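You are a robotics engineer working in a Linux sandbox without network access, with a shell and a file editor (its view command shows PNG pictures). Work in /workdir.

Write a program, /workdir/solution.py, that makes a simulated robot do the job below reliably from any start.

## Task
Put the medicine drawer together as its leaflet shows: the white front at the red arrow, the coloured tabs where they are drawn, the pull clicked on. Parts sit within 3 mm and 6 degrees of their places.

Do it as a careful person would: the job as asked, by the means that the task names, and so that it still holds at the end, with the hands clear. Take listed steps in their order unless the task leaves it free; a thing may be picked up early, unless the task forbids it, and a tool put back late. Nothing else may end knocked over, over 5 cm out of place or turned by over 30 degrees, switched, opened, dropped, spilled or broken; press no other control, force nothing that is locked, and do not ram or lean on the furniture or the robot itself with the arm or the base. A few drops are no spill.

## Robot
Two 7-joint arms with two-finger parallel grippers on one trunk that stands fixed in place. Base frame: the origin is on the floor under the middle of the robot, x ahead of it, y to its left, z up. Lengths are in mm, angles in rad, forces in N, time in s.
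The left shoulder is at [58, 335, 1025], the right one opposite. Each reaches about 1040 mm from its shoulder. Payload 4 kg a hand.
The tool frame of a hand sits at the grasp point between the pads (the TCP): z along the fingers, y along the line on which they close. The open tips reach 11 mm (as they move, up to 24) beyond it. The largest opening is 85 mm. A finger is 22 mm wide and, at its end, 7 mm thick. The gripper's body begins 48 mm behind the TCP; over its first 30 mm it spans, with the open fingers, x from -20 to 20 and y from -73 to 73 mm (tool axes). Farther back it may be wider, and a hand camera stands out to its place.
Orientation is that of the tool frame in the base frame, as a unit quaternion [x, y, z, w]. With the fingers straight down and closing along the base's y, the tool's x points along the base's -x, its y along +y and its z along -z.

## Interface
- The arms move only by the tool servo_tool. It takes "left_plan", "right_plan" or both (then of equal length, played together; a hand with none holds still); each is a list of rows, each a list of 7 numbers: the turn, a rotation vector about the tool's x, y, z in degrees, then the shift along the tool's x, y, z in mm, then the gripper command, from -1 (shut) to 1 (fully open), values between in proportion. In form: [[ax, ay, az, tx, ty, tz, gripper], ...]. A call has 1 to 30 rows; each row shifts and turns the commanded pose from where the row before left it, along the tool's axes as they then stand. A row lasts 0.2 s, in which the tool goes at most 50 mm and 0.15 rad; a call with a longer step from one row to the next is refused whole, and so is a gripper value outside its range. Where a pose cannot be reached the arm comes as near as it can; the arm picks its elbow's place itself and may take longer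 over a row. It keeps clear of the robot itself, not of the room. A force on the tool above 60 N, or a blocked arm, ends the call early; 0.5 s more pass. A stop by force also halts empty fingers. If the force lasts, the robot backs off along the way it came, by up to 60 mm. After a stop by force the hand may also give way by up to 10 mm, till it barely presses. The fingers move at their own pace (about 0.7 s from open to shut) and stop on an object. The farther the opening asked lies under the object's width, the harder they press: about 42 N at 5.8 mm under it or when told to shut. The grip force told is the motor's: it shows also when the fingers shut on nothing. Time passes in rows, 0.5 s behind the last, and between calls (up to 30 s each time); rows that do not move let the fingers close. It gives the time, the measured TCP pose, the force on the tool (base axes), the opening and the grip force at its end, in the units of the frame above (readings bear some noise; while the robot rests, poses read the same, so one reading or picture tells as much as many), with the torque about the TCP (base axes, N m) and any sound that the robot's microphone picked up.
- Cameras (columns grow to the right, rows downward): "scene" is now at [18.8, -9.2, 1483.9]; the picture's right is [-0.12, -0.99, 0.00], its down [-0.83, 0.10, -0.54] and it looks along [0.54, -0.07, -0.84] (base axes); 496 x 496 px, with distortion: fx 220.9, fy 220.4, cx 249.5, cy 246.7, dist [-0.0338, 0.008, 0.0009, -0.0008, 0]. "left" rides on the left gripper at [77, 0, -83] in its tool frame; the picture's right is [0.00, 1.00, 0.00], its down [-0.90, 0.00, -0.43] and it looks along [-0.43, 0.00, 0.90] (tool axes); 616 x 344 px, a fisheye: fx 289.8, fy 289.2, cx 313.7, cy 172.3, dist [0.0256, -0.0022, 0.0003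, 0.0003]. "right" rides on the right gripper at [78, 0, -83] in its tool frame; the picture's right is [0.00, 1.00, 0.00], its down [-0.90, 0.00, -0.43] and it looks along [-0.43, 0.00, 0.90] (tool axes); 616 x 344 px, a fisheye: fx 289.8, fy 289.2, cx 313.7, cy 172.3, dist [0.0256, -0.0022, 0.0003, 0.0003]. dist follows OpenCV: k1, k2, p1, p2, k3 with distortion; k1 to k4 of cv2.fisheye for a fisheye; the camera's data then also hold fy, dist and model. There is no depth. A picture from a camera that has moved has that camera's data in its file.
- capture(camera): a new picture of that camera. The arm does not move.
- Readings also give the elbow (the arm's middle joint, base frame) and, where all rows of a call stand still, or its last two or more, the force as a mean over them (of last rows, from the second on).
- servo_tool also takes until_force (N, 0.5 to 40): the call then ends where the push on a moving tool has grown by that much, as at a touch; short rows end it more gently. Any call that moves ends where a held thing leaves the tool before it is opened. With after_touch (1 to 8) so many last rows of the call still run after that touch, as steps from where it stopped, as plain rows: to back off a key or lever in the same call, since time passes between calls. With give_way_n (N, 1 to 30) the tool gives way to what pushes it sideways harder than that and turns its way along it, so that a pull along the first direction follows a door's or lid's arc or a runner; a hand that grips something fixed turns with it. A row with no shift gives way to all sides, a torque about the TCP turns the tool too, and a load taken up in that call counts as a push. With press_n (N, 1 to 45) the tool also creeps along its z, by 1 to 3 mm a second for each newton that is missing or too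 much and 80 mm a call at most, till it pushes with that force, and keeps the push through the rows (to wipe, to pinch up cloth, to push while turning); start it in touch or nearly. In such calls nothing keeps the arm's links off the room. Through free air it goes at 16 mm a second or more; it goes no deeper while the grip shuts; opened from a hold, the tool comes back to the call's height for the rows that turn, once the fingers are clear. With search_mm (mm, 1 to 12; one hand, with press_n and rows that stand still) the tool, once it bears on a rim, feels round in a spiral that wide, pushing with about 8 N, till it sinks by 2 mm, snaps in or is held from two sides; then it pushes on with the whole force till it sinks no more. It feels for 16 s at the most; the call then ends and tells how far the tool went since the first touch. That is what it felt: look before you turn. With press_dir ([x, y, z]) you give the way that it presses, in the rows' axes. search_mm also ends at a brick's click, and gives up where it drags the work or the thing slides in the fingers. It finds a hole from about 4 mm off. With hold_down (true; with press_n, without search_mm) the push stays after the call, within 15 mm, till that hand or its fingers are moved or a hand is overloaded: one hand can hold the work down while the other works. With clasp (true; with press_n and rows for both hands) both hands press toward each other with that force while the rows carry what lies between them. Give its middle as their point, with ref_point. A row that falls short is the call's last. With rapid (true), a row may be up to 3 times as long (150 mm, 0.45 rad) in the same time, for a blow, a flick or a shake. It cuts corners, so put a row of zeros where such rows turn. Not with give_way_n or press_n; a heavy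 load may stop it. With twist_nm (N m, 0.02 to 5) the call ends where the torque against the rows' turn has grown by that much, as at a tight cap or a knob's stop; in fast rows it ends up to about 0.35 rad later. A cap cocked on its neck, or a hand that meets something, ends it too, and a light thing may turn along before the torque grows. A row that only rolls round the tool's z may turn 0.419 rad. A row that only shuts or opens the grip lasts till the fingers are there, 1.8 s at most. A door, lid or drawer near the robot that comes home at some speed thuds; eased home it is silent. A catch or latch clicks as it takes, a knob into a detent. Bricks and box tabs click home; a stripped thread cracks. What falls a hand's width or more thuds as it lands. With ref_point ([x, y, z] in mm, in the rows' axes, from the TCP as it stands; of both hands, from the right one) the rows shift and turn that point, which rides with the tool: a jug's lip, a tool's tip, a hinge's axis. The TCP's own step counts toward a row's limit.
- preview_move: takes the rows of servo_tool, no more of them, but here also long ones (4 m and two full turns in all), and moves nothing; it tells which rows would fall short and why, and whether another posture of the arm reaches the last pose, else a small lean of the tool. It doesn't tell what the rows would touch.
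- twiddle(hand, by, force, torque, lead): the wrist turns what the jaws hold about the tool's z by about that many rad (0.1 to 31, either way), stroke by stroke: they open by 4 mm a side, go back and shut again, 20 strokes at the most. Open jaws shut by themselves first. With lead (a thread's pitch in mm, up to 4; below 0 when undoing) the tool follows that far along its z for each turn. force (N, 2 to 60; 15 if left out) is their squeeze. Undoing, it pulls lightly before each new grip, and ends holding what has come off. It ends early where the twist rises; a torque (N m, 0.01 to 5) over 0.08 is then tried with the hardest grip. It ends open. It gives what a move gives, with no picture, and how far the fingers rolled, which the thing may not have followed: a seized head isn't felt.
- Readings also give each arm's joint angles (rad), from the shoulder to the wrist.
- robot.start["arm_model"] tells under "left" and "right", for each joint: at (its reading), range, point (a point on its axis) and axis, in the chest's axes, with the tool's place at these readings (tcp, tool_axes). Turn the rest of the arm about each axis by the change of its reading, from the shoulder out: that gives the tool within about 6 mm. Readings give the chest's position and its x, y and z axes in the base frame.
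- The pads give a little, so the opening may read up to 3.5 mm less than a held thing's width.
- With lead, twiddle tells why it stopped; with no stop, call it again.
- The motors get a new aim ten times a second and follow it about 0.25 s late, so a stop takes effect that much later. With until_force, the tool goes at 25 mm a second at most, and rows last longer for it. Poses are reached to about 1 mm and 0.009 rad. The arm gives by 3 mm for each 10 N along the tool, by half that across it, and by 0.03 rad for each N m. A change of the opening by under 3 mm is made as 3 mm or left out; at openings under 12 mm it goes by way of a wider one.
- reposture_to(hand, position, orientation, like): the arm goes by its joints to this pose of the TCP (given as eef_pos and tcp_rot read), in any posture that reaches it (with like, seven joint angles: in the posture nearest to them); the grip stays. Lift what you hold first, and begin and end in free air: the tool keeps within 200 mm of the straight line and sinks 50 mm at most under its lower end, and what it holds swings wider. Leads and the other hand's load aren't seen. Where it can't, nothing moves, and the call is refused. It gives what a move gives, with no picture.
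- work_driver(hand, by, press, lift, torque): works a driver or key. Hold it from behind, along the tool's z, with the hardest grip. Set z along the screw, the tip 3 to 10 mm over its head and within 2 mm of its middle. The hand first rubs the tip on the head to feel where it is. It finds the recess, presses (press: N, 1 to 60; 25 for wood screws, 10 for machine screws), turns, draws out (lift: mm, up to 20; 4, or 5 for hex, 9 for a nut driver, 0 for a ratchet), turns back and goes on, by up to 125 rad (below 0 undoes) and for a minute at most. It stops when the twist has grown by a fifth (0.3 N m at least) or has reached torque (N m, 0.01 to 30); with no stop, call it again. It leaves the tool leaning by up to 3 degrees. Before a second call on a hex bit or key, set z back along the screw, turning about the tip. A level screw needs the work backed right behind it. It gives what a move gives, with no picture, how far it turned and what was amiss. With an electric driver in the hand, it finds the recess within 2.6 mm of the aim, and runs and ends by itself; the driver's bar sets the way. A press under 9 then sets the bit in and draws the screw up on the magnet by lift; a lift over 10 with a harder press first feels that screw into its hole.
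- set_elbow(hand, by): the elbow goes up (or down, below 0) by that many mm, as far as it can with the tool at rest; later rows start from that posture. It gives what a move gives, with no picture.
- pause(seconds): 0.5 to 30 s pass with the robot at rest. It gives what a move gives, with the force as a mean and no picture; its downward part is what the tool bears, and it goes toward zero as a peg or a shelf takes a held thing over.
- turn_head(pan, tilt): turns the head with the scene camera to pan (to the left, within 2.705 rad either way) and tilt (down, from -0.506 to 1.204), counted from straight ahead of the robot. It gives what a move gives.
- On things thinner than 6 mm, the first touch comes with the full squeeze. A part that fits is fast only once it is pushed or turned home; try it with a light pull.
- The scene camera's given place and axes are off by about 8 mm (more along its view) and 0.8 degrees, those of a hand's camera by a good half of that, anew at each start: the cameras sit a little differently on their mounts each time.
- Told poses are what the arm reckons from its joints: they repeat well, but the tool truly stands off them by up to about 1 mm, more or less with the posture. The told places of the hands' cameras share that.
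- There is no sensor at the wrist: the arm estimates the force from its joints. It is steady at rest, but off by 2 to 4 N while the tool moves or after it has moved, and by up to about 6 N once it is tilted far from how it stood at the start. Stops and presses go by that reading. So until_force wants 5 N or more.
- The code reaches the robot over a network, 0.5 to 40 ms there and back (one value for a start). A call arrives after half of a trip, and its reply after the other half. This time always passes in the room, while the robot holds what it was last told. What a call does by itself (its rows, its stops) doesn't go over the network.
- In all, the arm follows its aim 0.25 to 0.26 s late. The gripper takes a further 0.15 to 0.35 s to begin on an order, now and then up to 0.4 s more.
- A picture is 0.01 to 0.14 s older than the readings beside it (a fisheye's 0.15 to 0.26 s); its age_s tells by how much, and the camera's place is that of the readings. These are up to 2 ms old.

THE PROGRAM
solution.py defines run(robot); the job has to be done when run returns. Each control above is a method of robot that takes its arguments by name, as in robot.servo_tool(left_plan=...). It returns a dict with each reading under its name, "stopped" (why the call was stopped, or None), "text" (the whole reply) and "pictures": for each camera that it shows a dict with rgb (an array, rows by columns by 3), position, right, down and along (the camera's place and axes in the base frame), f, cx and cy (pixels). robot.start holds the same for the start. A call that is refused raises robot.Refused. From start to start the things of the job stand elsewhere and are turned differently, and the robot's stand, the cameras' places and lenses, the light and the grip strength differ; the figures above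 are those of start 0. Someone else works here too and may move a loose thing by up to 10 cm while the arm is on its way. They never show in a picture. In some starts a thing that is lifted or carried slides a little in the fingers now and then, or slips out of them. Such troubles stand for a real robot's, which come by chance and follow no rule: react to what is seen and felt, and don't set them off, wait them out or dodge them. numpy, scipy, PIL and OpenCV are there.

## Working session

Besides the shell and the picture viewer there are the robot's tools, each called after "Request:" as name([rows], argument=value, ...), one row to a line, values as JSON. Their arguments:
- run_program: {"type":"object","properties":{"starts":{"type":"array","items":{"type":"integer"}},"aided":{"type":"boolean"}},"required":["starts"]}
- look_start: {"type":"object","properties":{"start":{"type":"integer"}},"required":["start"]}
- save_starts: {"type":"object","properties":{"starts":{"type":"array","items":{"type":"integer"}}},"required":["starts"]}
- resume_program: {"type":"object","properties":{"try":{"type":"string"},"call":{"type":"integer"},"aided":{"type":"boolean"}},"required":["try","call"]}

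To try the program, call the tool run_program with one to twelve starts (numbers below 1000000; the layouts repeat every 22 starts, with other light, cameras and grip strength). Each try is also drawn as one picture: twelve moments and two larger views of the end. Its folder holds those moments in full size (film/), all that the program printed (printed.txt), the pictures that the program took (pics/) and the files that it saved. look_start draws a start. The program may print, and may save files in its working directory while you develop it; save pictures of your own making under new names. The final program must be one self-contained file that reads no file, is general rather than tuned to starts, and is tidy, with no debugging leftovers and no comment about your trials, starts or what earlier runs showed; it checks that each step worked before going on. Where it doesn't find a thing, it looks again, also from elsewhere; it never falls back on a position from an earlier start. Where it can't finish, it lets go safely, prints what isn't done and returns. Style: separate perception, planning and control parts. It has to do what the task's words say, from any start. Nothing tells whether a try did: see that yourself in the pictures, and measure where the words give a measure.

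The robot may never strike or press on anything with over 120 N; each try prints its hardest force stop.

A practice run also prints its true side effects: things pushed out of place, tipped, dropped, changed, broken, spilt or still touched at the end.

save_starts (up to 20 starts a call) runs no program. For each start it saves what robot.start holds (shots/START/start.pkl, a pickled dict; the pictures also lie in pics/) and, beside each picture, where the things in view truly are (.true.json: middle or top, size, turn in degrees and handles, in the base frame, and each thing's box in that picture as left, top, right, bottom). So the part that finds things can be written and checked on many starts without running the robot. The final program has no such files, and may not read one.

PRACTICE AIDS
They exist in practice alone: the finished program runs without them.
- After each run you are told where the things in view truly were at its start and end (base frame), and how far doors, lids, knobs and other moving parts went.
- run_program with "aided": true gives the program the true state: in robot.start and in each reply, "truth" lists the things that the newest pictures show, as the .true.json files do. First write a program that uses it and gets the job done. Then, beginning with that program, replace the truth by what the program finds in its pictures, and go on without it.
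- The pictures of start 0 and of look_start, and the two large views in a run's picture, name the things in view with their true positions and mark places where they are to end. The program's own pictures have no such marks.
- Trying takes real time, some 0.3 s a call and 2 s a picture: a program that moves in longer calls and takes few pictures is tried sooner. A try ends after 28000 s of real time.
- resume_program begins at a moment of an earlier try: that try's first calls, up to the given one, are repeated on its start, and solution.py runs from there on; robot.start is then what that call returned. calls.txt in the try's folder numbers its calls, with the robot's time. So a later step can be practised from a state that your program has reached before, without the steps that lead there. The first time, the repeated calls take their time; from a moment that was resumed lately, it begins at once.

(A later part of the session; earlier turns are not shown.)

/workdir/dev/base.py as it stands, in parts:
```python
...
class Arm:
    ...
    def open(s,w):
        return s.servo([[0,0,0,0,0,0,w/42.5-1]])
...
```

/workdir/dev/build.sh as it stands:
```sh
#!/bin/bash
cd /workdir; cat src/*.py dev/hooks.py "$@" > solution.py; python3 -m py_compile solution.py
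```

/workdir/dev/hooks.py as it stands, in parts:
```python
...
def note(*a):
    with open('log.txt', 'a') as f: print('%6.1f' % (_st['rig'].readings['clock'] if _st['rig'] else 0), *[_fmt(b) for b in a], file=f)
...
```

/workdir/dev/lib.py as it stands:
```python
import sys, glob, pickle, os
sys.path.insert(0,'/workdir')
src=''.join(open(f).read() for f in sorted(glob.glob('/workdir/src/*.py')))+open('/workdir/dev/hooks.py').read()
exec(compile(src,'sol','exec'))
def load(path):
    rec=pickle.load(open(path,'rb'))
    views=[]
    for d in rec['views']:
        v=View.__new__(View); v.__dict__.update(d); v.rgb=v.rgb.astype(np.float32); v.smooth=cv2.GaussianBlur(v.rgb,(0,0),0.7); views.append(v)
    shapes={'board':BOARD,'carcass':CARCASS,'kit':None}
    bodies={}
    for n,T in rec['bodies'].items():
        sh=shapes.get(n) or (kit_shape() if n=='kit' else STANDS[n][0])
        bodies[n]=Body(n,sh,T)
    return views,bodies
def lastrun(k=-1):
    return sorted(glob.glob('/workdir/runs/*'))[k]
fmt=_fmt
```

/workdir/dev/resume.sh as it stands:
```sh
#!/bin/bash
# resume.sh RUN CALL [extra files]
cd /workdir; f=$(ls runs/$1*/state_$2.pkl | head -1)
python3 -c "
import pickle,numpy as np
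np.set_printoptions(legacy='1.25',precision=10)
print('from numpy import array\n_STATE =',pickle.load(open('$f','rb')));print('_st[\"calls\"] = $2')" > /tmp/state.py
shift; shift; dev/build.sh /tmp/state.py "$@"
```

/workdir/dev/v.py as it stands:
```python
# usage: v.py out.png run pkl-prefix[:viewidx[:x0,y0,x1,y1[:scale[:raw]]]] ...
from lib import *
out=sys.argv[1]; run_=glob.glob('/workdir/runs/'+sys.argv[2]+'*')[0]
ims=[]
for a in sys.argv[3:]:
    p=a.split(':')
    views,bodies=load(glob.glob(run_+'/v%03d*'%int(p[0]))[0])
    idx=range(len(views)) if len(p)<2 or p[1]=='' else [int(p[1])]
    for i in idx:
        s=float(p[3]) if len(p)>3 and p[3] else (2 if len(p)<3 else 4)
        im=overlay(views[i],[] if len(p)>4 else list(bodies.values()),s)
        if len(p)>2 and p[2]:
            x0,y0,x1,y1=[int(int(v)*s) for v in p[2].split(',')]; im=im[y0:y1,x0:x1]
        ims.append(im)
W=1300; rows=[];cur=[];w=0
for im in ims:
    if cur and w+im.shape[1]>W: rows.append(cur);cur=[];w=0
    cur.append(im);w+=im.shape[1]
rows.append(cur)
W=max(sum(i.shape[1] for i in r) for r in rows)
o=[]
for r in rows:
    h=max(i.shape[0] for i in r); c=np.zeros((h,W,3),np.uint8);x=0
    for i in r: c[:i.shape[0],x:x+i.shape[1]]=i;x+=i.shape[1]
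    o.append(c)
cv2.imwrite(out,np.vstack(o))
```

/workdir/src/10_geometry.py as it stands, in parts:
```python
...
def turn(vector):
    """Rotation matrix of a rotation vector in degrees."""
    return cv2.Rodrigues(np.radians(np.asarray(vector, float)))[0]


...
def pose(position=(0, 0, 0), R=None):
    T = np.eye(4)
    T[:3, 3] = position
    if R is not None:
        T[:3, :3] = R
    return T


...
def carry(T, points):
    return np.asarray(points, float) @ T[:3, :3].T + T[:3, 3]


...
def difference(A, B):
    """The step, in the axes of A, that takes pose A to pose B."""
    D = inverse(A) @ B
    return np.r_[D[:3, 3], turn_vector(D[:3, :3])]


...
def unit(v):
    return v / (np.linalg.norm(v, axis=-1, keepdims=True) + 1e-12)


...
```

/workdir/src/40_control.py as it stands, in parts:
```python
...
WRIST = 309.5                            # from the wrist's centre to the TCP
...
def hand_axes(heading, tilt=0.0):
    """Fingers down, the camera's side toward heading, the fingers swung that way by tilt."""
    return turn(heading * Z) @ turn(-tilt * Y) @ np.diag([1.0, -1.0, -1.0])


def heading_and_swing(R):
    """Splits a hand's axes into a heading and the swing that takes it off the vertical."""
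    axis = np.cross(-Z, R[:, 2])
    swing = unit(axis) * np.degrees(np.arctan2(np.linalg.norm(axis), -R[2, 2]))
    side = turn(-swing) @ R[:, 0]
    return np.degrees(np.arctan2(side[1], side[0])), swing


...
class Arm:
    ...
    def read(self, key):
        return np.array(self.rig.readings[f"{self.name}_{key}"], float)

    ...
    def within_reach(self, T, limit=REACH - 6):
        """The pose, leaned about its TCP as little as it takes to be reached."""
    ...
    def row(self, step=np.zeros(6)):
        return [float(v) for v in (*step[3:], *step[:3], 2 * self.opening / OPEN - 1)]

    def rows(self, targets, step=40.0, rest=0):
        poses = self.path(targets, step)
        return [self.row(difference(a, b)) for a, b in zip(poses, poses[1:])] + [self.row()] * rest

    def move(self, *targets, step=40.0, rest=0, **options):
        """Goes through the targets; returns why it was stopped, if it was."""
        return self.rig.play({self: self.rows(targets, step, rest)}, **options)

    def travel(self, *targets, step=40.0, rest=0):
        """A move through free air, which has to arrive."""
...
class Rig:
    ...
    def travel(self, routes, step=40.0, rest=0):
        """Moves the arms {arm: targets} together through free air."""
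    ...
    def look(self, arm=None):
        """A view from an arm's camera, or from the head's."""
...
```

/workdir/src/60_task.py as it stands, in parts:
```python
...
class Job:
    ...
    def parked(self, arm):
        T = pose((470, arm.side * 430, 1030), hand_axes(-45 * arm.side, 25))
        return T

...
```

```bash
cd /workdir; for s in 2 3 5 6 7 8; do echo == $s; grep -B2 -E "DROP" runs/016_start$s/log.txt | cut -c1-200;  grep -E "enter True|TROUBLE|PICK pull|  > " runs/016_start$s/log.txt | cut -c1-200; done; grep -h measure runs/016*/log.txt | sed 's/[][]/ /g' | awk '{for(i=5;i<=10;i++) if ($i>2.5||$i<-2.5) {print; break}}'; sed -n '/PICK name/,$p' runs/016_start3/log.txt | cut -c1-220 | head -24
```

```text
== 2
 114.0 carry from [679.40 256.10 821.30] to [739.74 51.38 863.11]
 115.0     > servo_tool stopped in row 3 (left hand): the held thing left the tool; the commanded pose is now the measured one
 115.0 DROP at [[679.60 256.70 889.00]]
 115.0     > servo_tool stopped in row 3 (left hand): the held thing left the tool; the commanded pose is now the measured one
 115.0 TROUBLE the part slipped out of the fingers
 145.8     > servo_tool stopped in row 1 (left hand): the force on the tool changed by as much as was asked; the commanded pose now lies on the row's line, as far along as the tool got
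 237.3 PICK pull 0.40 [0.15 -0.24 -0.02 -0.00 -2.38 -0.27] [-0.52 0.16 -0.09]
 237.3 TROUBLE the pull is not in its stand
== 3
 253.2 PICK pull 0.60 [0.23 -0.34 -0.02 0.01 -2.26 -0.17] [-0.21 -1.04 0.39]
 277.1     > servo_tool heard: snap
 298.3 TROUBLE the right hand does not get to its place
== 5
 263.0 PICK pull 0.12 [0.02 -0.52 0.01 0.00 1.47 -0.10] [0.10 0.25 0.29]
 263.0 TROUBLE the pull is not in its stand
== 6
 264.7 PICK pull 0.07 [-0.15 -0.88 -0.01 0.00 -1.04 0.01] [0.25 -1.24 0.18]
 264.7 TROUBLE the pull is not in its stand
== 7
 248.8 PICK pull 0.45 [0.13 -0.28 -0.03 0.02 -1.62 -0.00] [0.07 1.13 0.14]
 248.8 TROUBLE the pull is not in its stand
== 8
 112.2 carry from [680.10 258.10 822.60] to [740.21 52.23 863.46]
 114.8     > servo_tool stopped in row 5 (left hand): the held thing left the tool; the commanded pose is now the measured one
 114.8 DROP at [[713.30 146.10 887.90] [518.80 -319.30 984.70]]
 114.8     > servo_tool stopped in row 5 (left hand): the held thing left the tool; the commanded pose is now the measured one
 114.8 TROUBLE the part slipped out of the fingers
 226.7 PICK pull 0.47 [0.23 -0.29 -0.03 -0.02 -1.49 0.19] [0.17 0.06 0.06]
 226.7 TROUBLE the pull is not in its stand
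 115.0     > servo_tool stopped in row 3 (left hand): the held thing left the tool; the commanded pose is now the measured one
 139.2 measure  0.78 0.35   -0.97 -1.67 -7.94 0.35 0.02 0.11  carcass  0.71 0.79   689.63 18.25 0.13 
 146.7 measure  0.84 0.67   0.07 -0.51 -4.07 -2.79 0.01 0.10  carcass  0.71 0.76   689.46 18.13 0.17 
 168.4 measure  0.96 0.93   0.95 0.06 -4.36 0.31 -0.03 -0.12  carcass  0.73 0.89   691.43 20.85 -0.02 
 249.4 measure  0.84 0.68   1.00 -2.86 -2.52 -1.88 -0.06 0.03  carcass  0.73 0.75   692.59 -30.09 0.00 
 114.8     > servo_tool stopped in row 5 (left hand): the held thing left the tool; the commanded pose is now the measured one
 284.0 PICK name plate 1.00 [-0.08 -0.39 0.00 0.00 -0.13 -0.17] [-0.17 -2.28 1.09]
 289.1 gripped None 2.30 30.60 [0.10 0.50 1.30] [-0.10 0.16 -0.45 0.15 -0.14 -0.37] 616.13
 290.3 lifted None 2.30 [-2.50 -0.40 -0.80]
 290.3 carry from [670.30 -253.10 813.30] to [583.30 16.43 860.86]
 298.3 TROUBLE the right hand does not get to its place
 304.0   [v036_lost]
 308.4   [v037_lost]
```

```bash
cd /workdir/dev && ls ../runs/016_start8/*lost*; python3 v.py ../pics/a.png 016_start8 12:0:100,0,516,344:1.55:r 12:1:100,0,516,344:1.55:r 13:0:100,0,516,344:1.55:r 13:1:100,0,516,344:1.55:r; tail -12 ../runs/016_start3/calls.txt
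```

```text
../runs/016_start8/v012_lost.pkl
../runs/016_start8/v013_lost.pkl
../runs/016_start8/v027_lost.pkl
../runs/016_start8/v028_lost.pkl
214 291.4 s servo_tool
215 294.9 s servo_tool
216 296.1 s servo_tool
217 297.2 s servo_tool
218 298.3 s servo_tool
219 302.9 s servo_tool
220 304.0 s servo_tool
221 304.0 s capture
222 304.0 s capture
223 308.4 s servo_tool
224 308.4 s capture
225 308.4 s capture
```

View /workdir/pics/a.png

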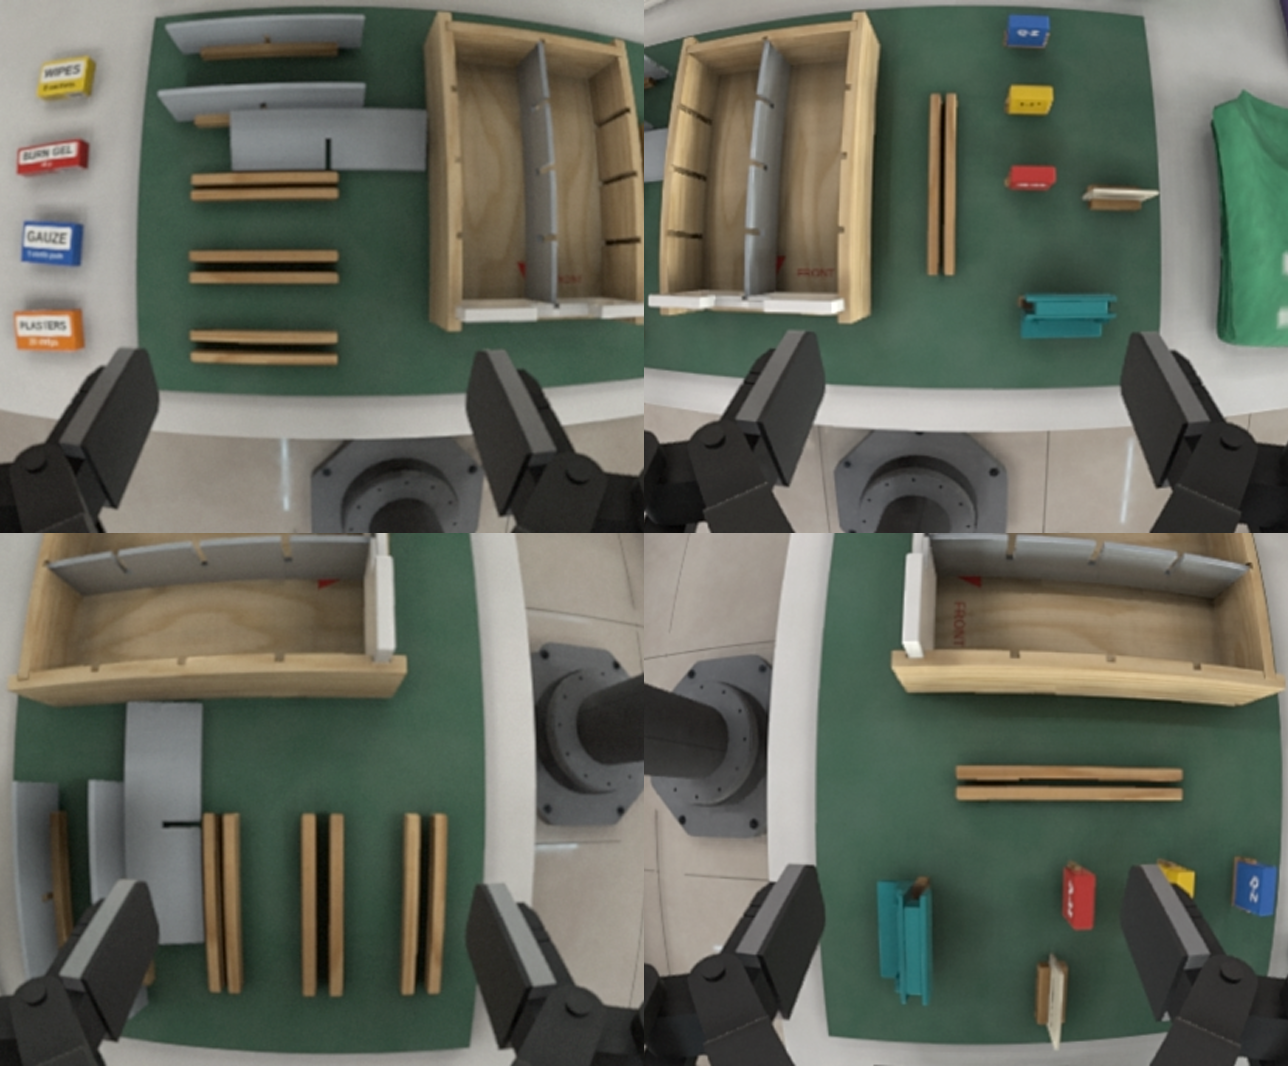

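```bash
cd /workdir
cat dev/kin.py; python3 - <<'EOF'
import pickle,numpy as np
s=pickle.load(open('/workdir/shots/0/start.pkl','rb'))
for k,v in s['arm_model']['right'].items(): print(k,np.round(np.array(v,float),3).tolist())
EOF
cat > /tmp/e.py <<'EOF'
def run(robot):
    job=Job(robot); rig=job.rig; L,R=rig.left,rig.right
    R.opening=0; L.opening=0
    note(R.T[:3,3],heading_and_swing(R.T[:3,:3]),R.read('joint angles'),R.read('elbow'))
    note(L.T[:3,3],heading_and_swing(L.T[:3,:3]),L.read('joint angles'),L.read('elbow'))
    T=pose((583.3,16.4,860.9),hand_axes(90,5))
    print(robot.preview_move(right_plan=R.rows([T]))['text'])
    print(robot.servo_tool(right_plan=R.rows([T]))['text'][:700])
EOF
ls runs/016_start3/state*; dev/resume.sh 016_start3 205 /tmp/e.py
```

```text
def rot_about(a,t):
    K=np.array([[0,-a[2],a[1]],[a[2],0,-a[0]],[-a[1],a[0],0]])
    return np.eye(3)+np.sin(t)*K+(1-np.cos(t))*K@K
class Kin:
    def __init__(s,start,side):
        m=start['arm_model'][side]
        C=np.array(start['chest axes'],float).T; c=np.array(start['chest position'],float)
        s.at=np.array(m['at']); s.lo,s.hi=np.array(m['range']).T
        s.pt=np.array(m['point'])@C.T+c; s.ax=np.array(m['axis'])@C.T; s.ax/=np.linalg.norm(s.ax,axis=1,keepdims=True)
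        s.tcp=C@np.array(m['tcp'])+c; s.T=Rot.from_matrix(C@np.array(m['tool_axes']).T).as_matrix()
    def fk(s,q):
        R=np.eye(3); t=np.zeros(3); pts=[]; axs=[]
        for i in range(7):
            pts.append(R@s.pt[i]+t); axs.append(R@s.ax[i])
            Ri=rot_about(s.ax[i],q[i]-s.at[i]); t=t+R@(s.pt[i]-Ri@s.pt[i]); R=R@Ri
        return R@s.tcp+t,R@s.T,np.array(pts),np.array(axs)
    def ik(s,p,R,q,pref=None,it=60,margin=0.05):
        q=np.array(q,float); Rm=R.as_matrix()
        for k in range(it):
            t,T,pts,axs=s.fk(q)
            e=np.r_[(p-t)/300,Rot.from_matrix(Rm@T.T).as_rotvec()]
            J=np.vstack([np.cross(axs,t-pts).T/300,axs.T])
            Ji=J.T@np.linalg.inv(J@J.T+1e-3*np.eye(6)); dq=Ji@e
            if pref is not None and k<it//2: dq+=0.2*(np.eye(7)-Ji@J)@(pref-q)
            elif np.linalg.norm(e)<1e-4: break
            q=np.clip(q+dq*min(1,0.4/np.abs(dq).max()),s.lo+margin,s.hi-margin)
        return q,np.linalg.norm(e)*300
at [-0.302, 0.26, -0.867, 1.5, 0.198, 1.471, 2.573]
range [[-3.054, 3.054], [-2.199, 2.199], [-3.054, 3.054], [0.035, 2.531], [-3.054, 3.054], [-2.042, 2.042], [-3.054, 3.054]]
point [[60.0, -330.0, -128.4], [58.4, -335.1, 0.0], [108.1, -357.3, 203.3], [156.5, -368.0, 407.9], [328.0, -251.0, 388.8], [416.8, -194.1, 378.4], [416.9, -193.8, 211.0]]
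axis [[0.0, 0.0, 1.0], [0.297, 0.955, 0.0], [-0.245, 0.076, -0.966], [-0.512, 0.837, 0.196], [-0.839, -0.536, 0.098], [-0.538, 0.843, 0.0], [-0.001, -0.001, 1.0]]
slides [0.0, 0.0, 0.0, 0.0, 0.0, 0.0, 0.0]
tcp [417.1, -193.6, 68.9]
tool_axes [[-1.0, 0.0, -0.001], [0.0, 1.0, 0.001], [0.001, 0.001, -1.0]]
runs/016_start3/state_106.pkl
runs/016_start3/state_125.pkl
runs/016_start3/state_143.pkl
runs/016_start3/state_164.pkl
runs/016_start3/state_182.pkl
runs/016_start3/state_206.pkl
runs/016_start3/state_30.pkl
runs/016_start3/state_49.pkl
runs/016_start3/state_68.pkl
runs/016_start3/state_87.pklls: cannot access 'runs/016_start3*/state_205.pkl': No such file or directory
Traceback (most recent call last):
  File "<string>", line 4, in <module>
    print('from numpy import array\n_STATE =',pickle.load(open('','rb')));print('_st["calls"] = 205')
                                                          ~~~~^^^^^^^^^
FileNotFoundError: [Errno 2] No such file or directory: ''
```

Request:
resume_program(try="016_start3", call=216)

```text
start 3: the program ran to its end; ended at 297 s after 2 calls; force stops 0; side effects: med label is still touched; picture: runs/017_start3/film.png
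truly, at the start (base frame, mm): drawer front middle [560.0, 225.0, 786.0], turned -90.0 degrees; drawer back middle [620.0, 225.0, 776.0], turned 90.0 degrees; long divider middle [680.0, -115.0, 774.0], turned 0.0 degrees; short divider middle [680.0, 225.0, 774.0], turned -90.0 degrees; red index tab middle [680.0, -180.0, 775.0], turned -90.0 degrees; short divider middle [800.0, 225.0, 774.0], turned -90.0 degrees; yellow index tab middle [740.0, -180.0, 775.0], turned -90.0 degrees; short divider middle [740.0, 225.0, 774.0], turned -90.0 degrees; blue index tab middle [800.0, -180.0, 775.0], turned -90.0 degrees; name plate middle [670.0, -248.0, 769.0], turned -90.0 degrees; teal pull middle [580.0, -205.0, 779.0], turned -90.0 degrees; folded green t-shirt middle [661.0, -425.0, 771.0], turned -89.0 degrees; medicine drawer carcass middle [690.0, 20.0, 778.0], turned -90.0 degrees; drawer parts board middle [680.0, 20.0, 760.0], turned -90.0 degrees; folded green t-shirt middle [660.0, -434.0, 750.0], turned -91.0 degrees
truly, at the end (base frame, mm): drawer front middle [591.0, 20.0, 791.0], turned -90.0 degrees; drawer back middle [791.0, 20.0, 781.0], turned 90.0 degrees; long divider middle [691.0, 20.0, 779.0], turned 0.0 degrees; short divider middle [741.0, 20.0, 779.0], turned -90.0 degrees; red index tab middle [641.0, 57.0, 804.0], turned -90.0 degrees; short divider middle [641.0, 20.0, 779.0], turned -90.0 degrees; yellow index tab middle [691.0, -16.0, 804.0], turned -90.0 degrees; short divider middle [691.0, 20.0, 779.0], turned -90.0 degrees; blue index tab middle [741.0, 56.0, 804.0], turned -90.0 degrees; name plate middle [584.0, 23.0, 844.0], turned -90.0 degrees; teal pull middle [581.0, 20.0, 806.0], turned -90.0 degrees; medicine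 drawer carcass middle [691.0, 20.0, 778.0], turned -90.0 degrees; drawer parts board middle [680.0, 20.0, 760.0], turned -90.0 degrees; plaster pack middle [565.0, 420.0, 748.0], turned -87.0 degrees; gauze pack middle [640.0, 415.0, 748.0], turned -94.0 degrees; medicine drawer leaflet middle [962.0, 112.0, 873.0], turned -88.0 degrees
every row is in reach
clock: 296.8
left_eef_pos: [480.8, 89.0, 872.1]
left_tcp_rot: [-0.619, 0.699, -0.341, -0.109]
left_ft_force: [0.0, -0.5, -2.5]
left_moment: [-0.16, -0.29, -0.07]
left_width: 0.0
left_grasp_force: 29.5
left_joint angles: [0.178, 0.527, 0.038, 2.189, -1.607, 0.62, 3.012]
left_elbow: [270.0, 298.1, 1388.2]
right_eef_pos: [584.3, 17.7, 870.0]
right_tcp_rot: [0.705, 0.707, 0.036, -0.034]
right_ft_force: [-7.7, -1.9, 35.4]
right_moment: [-0.22, -0.04, -0.13]
right_width: 2.3
right_grasp_force: 30.7
right_joint angles: [0.73, 0.888, 0.415, 1.1, -0.438, 1.185, 1.272]
right_elbow: [307.9, -115.9, 1288.0]
right joints allow a turn about the tool's z of: [4.712, -2.443]
chest position: [-0.7, 0.0, 1024
```

```bash
cd /workdir
cat > /tmp/e.py <<'EOF'
def run(robot):
    job=Job(robot); rig=job.rig; L,R=rig.left,rig.right
    rig.travel({a:[job.parked(a)] for a in rig.arms})
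    data=[]
    def rec():
        for a in rig.arms: data.append((a.name,a.T,a.read('joint angles'),a.read('elbow')))
    rec()
    P=np.array([540,0,960.])
    def hand(side,back,dx=0):
        Rr=turn(-side*45*X)@hand_axes(0,0)
        return pose(P+dx*X-Rr@(back*Z),Rr)
    L.opening=46; R.opening=26
    rig.travel({L:[hand(1,120)],R:[hand(-1,120)]}); rec()
    L.travel(hand(1,20)); rec()
    for dx in (90,60,45,30,0):
        rows=R.rows([hand(-1,120,dx)],200); n=len(rows)
        rows+=[R.row(np.r_[0,0,10,0,0,0])]*14
        note(dx,n,robot.preview_move(right_plan=rows)['text'][:290])
    print(robot.preview_move(right_plan=[[0,0,0,0,0,700,1]]).keys())
    R.travel(hand(-1,120,45)); R.move(hand(-1,35,45),step=10,rest=2); note(difference(R.T,hand(-1,35,45))); rec()
    for a in (L,R,None): rig.look(a)
    rig.travel({L:[hand(1,150)],R:[hand(-1,150,45)]})
    rng=np.random.default_rng(0)
    for k in range(14):
        T={}
        for a in rig.arms:
            h=rng.uniform(-110,110); T[a]=[a.within_reach(pose((rng.uniform(520,740),a.side*rng.uniform(200,300),rng.uniform(900,1000)),turn(rng.uniform(-1,1)*20*Y-a.side*rng.uniform(0,45)*X)@hand_axes(h)))]
        try: rig.travel(T)
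        except Trouble as e: note(e)
        rec()
    _pk.dump(data,open('joints.pkl','wb'))
EOF
dev/build.sh /tmp/e.py
```

```text
(no output)
```

Request:
run_program(starts=[0])

```text
start 0: the program ran to its end; ended at 68 s after 31 calls; force stops 0; side effects: none; picture: runs/018_start0/film.png
truly, at the start (base frame, mm): drawer front middle [560.0, 225.0, 786.0], turned -90.0 degrees; drawer back middle [620.0, 225.0, 776.0], turned 90.0 degrees; long divider middle [680.0, -115.0, 774.0], turned 0.0 degrees; short divider middle [680.0, 225.0, 774.0], turned -90.0 degrees; red index tab middle [680.0, -180.0, 775.0], turned -90.0 degrees; short divider middle [800.0, 225.0, 774.0], turned -90.0 degrees; yellow index tab middle [740.0, -180.0, 775.0], turned -90.0 degrees; short divider middle [740.0, 225.0, 774.0], turned -90.0 degrees; blue index tab middle [800.0, -180.0, 775.0], turned -90.0 degrees; name plate middle [670.0, -248.0, 769.0], turned -90.0 degrees; teal pull middle [580.0, -205.0, 779.0], turned -90.0 degrees; plaster pack middle [565.0, 420.0, 748.0], turned -87.0 degrees; gauze pack middle [640.0, 415.0, 748.0], turned -94.0 degrees; ointment pack middle [715.0, 420.0, 748.0], turned -88.0 degrees
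truly, at the end (base frame, mm): drawer front middle [560.0, 225.0, 786.0], turned -90.0 degrees; drawer back middle [620.0, 225.0, 776.0], turned 90.0 degrees; long divider middle [680.0, -115.0, 774.0], turned 0.0 degrees; short divider middle [680.0, 225.0, 774.0], turned -90.0 degrees; red index tab middle [680.0, -180.0, 775.0], turned -90.0 degrees; short divider middle [800.0, 225.0, 774.0], turned -90.0 degrees; yellow index tab middle [740.0, -180.0, 775.0], turned -90.0 degrees; short divider middle [740.0, 225.0, 774.0], turned -90.0 degrees; blue index tab middle [800.0, -180.0, 775.0], turned -90.0 degrees; name plate middle [670.0, -248.0, 769.0], turned -90.0 degrees; teal pull middle [580.0, -205.0, 779.0], turned -90.0 degrees; plaster pack middle [565.0, 420.0, 748.0], turned -87.0 degrees; gauze pack middle [640.0, 415.0, 748.0], turned -94.0 degrees; folded green t-shirt middle [661.0, -425.0, 771.0], turned -89.0 degrees; folded green t-shirt middle [660.0, -434.0, 750.0], turned -91.0 degrees; ointment pack middle [715.0, 420.0, 748.0], turned -88.0 degrees
dict_keys(['stopped', 'text', 'right hand would fall short', 'pictures'])
```

```bash
cd /workdir && cut -c1-330 runs/018_start0/log.txt; cd dev; cat > t2.py <<'EOF'
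from lib import *
for n,T,q,E in pickle.load(open('../runs/018_start0/joints.pkl','rb')):
    s=1 if n=='left' else -1
    S=np.array([60,330*s,1025.]); W=carry(T,-WRIST*Z); d=W-S; L=np.linalg.norm(d); a=d/L
    up=unit(Z-a*a[2]); out=np.cross(up,a)*s; e=E-S; e=e-a*(e@a)
    f=unit(W-E); z=T[:3,2]; p=unit(f-z*(f@z))
    print(n[0],'swivel %5.0f'%np.degrees(np.arctan2(e@out,e@up)),'L %.0f'%L,'az %4.0f'%np.degrees(np.arctan2(d[1],d[0])),'q5-7',np.degrees(q[4:]).round(),'q6 %.0f'%np.degrees(np.arccos(f@z)),'q7 %.0f'%np.degrees(np.arctan2(-p@T[:3,1],p@T[:3,0])))
EOF
python3 t2.py; ls ../runs/018_start0/pics; python3 -c "
import cv2,glob,numpy as np
f=sorted(glob.glob('/workdir/runs/018_start0/pics/*.png'))[-3:]
i=[cv2.imread(x) for x in f]; h=[x for x in i if x.shape[1]==616]; s=[x for x in i if x.shape[1]!=616][0]
cv2.imwrite('/workdir/pics/a.png',np.hstack([np.vstack(h),cv2.resize(s[150:350,150:350],(688,688),interpolation=cv2.INTER_CUBIC)]))"
```

```text
  11.9 90 1 every row is in reach
  11.9 60 1 every row is in reach
  11.9 45 1 every row is in reach
  11.9 30 1 every row is in reach
  11.9 0 1 every row is in reach
  15.7 [-0.30 -0.21 0.57 0.08 -0.15 -0.06]
l swivel     6 L 469 az   31 q5-7 [-23.  61.  85.] q6 61 q7 83
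r swivel     6 L 470 az  -31 q5-7 [-23.  61.  84.] q6 61 q7 -83
l swivel    14 L 537 az   -3 q5-7 [-37.  63.   8.] q6 63 q7 7
r swivel    14 L 538 az    3 q5-7 [-37.  63.   8.] q6 63 q7 -7
l swivel    16 L 518 az  -11 q5-7 [-39.  50.  10.] q6 49 q7 9
r swivel    14 L 536 az    3 q5-7 [-37.  63.   8.] q6 63 q7 -7
l swivel    16 L 518 az  -11 q5-7 [-39.  50.  10.] q6 49 q7 9
r swivel    17 L 561 az    9 q5-7 [-36.  56.   7.] q6 55 q7 -5
l swivel    10 L 595 az    8 q5-7 [-32.  78. -13.] q6 77 q7 -14
r swivel    12 L 727 az    6 q5-7 [  3. 111.  16.] q6 111 q7 -15
l swivel    -3 L 572 az    7 q5-7 [-26.  81. -60.] q6 81 q7 -61
r swivel     6 L 607 az   -2 q5-7 [-26.  74. -34.] q6 73 q7 35
l swivel     6 L 641 az   12 q5-7 [-23.  91. -14.] q6 90 q7 -15
r swivel    15 L 606 az    5 q5-7 [-1. 73. 32.] q6 73 q7 -31
l swivel     8 L 705 az    4 q5-7 [-10.  92.   5.] q6 92 q7 4
r swivel    15 L 534 az   -7 q5-7 [-20.  55.  32.] q6 55 q7 -31
l swivel    17 L 723 az   -3 q5-7 [  7. 104.  86.] q6 104 q7 84
r swivel     1 L 512 az   10 q5-7 [ -1.  54. -45.] q6 54 q7 46
l swivel     9 L 506 az    4 q5-7 [-29.  54.  40.] q6 53 q7 38
r swivel    10 L 710 az   -9 q5-7 [-34.  94. -57.] q6 93 q7 58
l swivel    17 L 720 az   11 q5-7 [-31.  98.  19.] q6 98 q7 18
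r swivel    34 L 608 az  -12 q5-7 [ -5.  72. 103.] q6 72 q7 -101
l swivel    11 L 594 az   11 q5-7 [-30.  61.  40.] q6 60 q7 39
r swivel    43 L 725 az   -8 q5-7 [-10.  99.  83.] q6 99 q7 -82
l swivel    15 L 721 az    1 q5-7 [-1. 98. 75.] q6 97 q7 74
r swivel    34 L 677 az   -9 q5-7 [-11.  78.  70.] q6 77 q7 -69
l swivel    13 L 696 az   -5 q5-7 [ 7. 92. 92.] q6 92 q7 91
r swivel    16 L 672 az    2 q5-7 [ 9. 92. 49.] q6 92 q7 -48
l swivel     3 L 554 az    3 q5-7 [-11.  57.  42.] q6 57 q7 40
r swivel    26 L 560 az   -1 q5-7 [-2. 63. 79.] q6 64 q7 -78
l swivel    -8 L 676 az    4 q5-7 [-36.  96. -58.] q6 96 q7 -59
r swivel    26 L 657 az    3 q5-7 [13. 93. 86.] q6 94 q7 -85
l swivel     7 L 678 az    5 q5-7 [-33.  82.  30.] q6 81 q7 29
r swivel    -2 L 536 az   -4 q5-7 [-41.  61. -81.] q6 60 q7 82
l swivel   -11 L 496 az    7 q5-7 [-38.  59. -64.] q6 58 q7 -65
r swivel    17 L 662 az  -12 q5-7 [-26.  72.  15.] q6 72 q7 -14
000_left.json
000_left.png
000_right.json
000_right.png
000_scene.json
000_scene.png
015_left.json
015_left.png
016_right.json
016_right.png
017_scene.json
017_scene.png
```

View /workdir/pics/a.png

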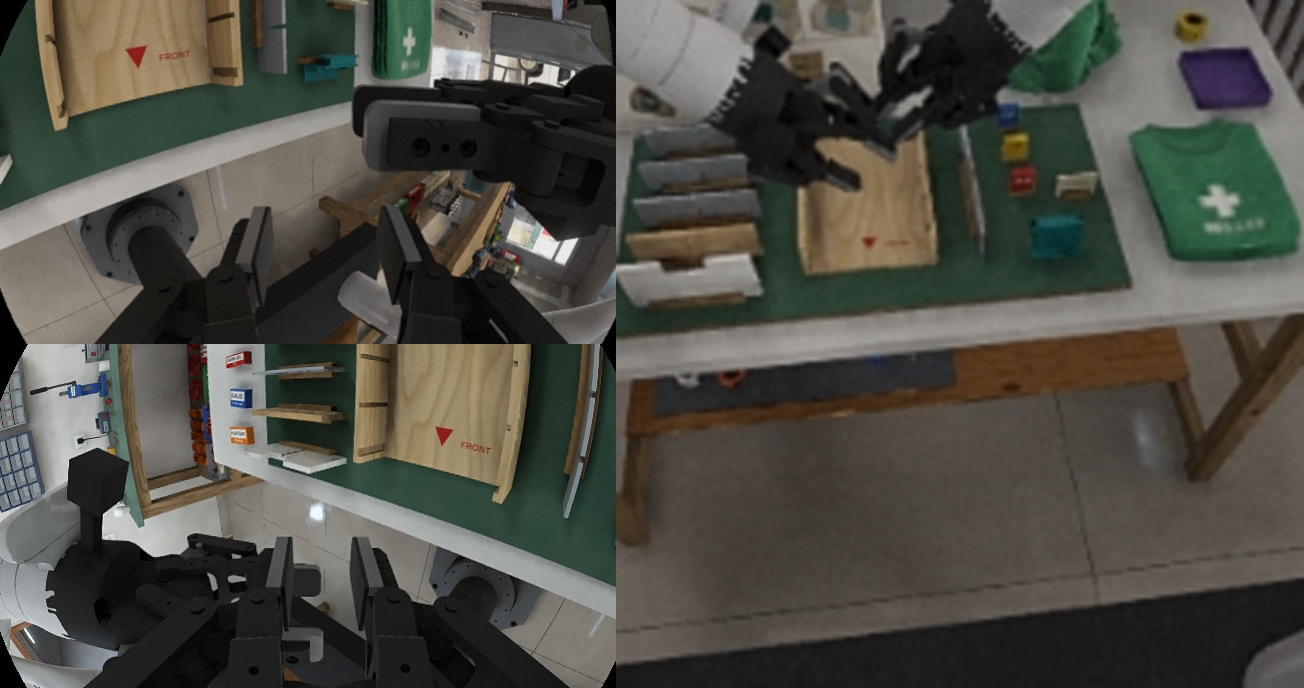

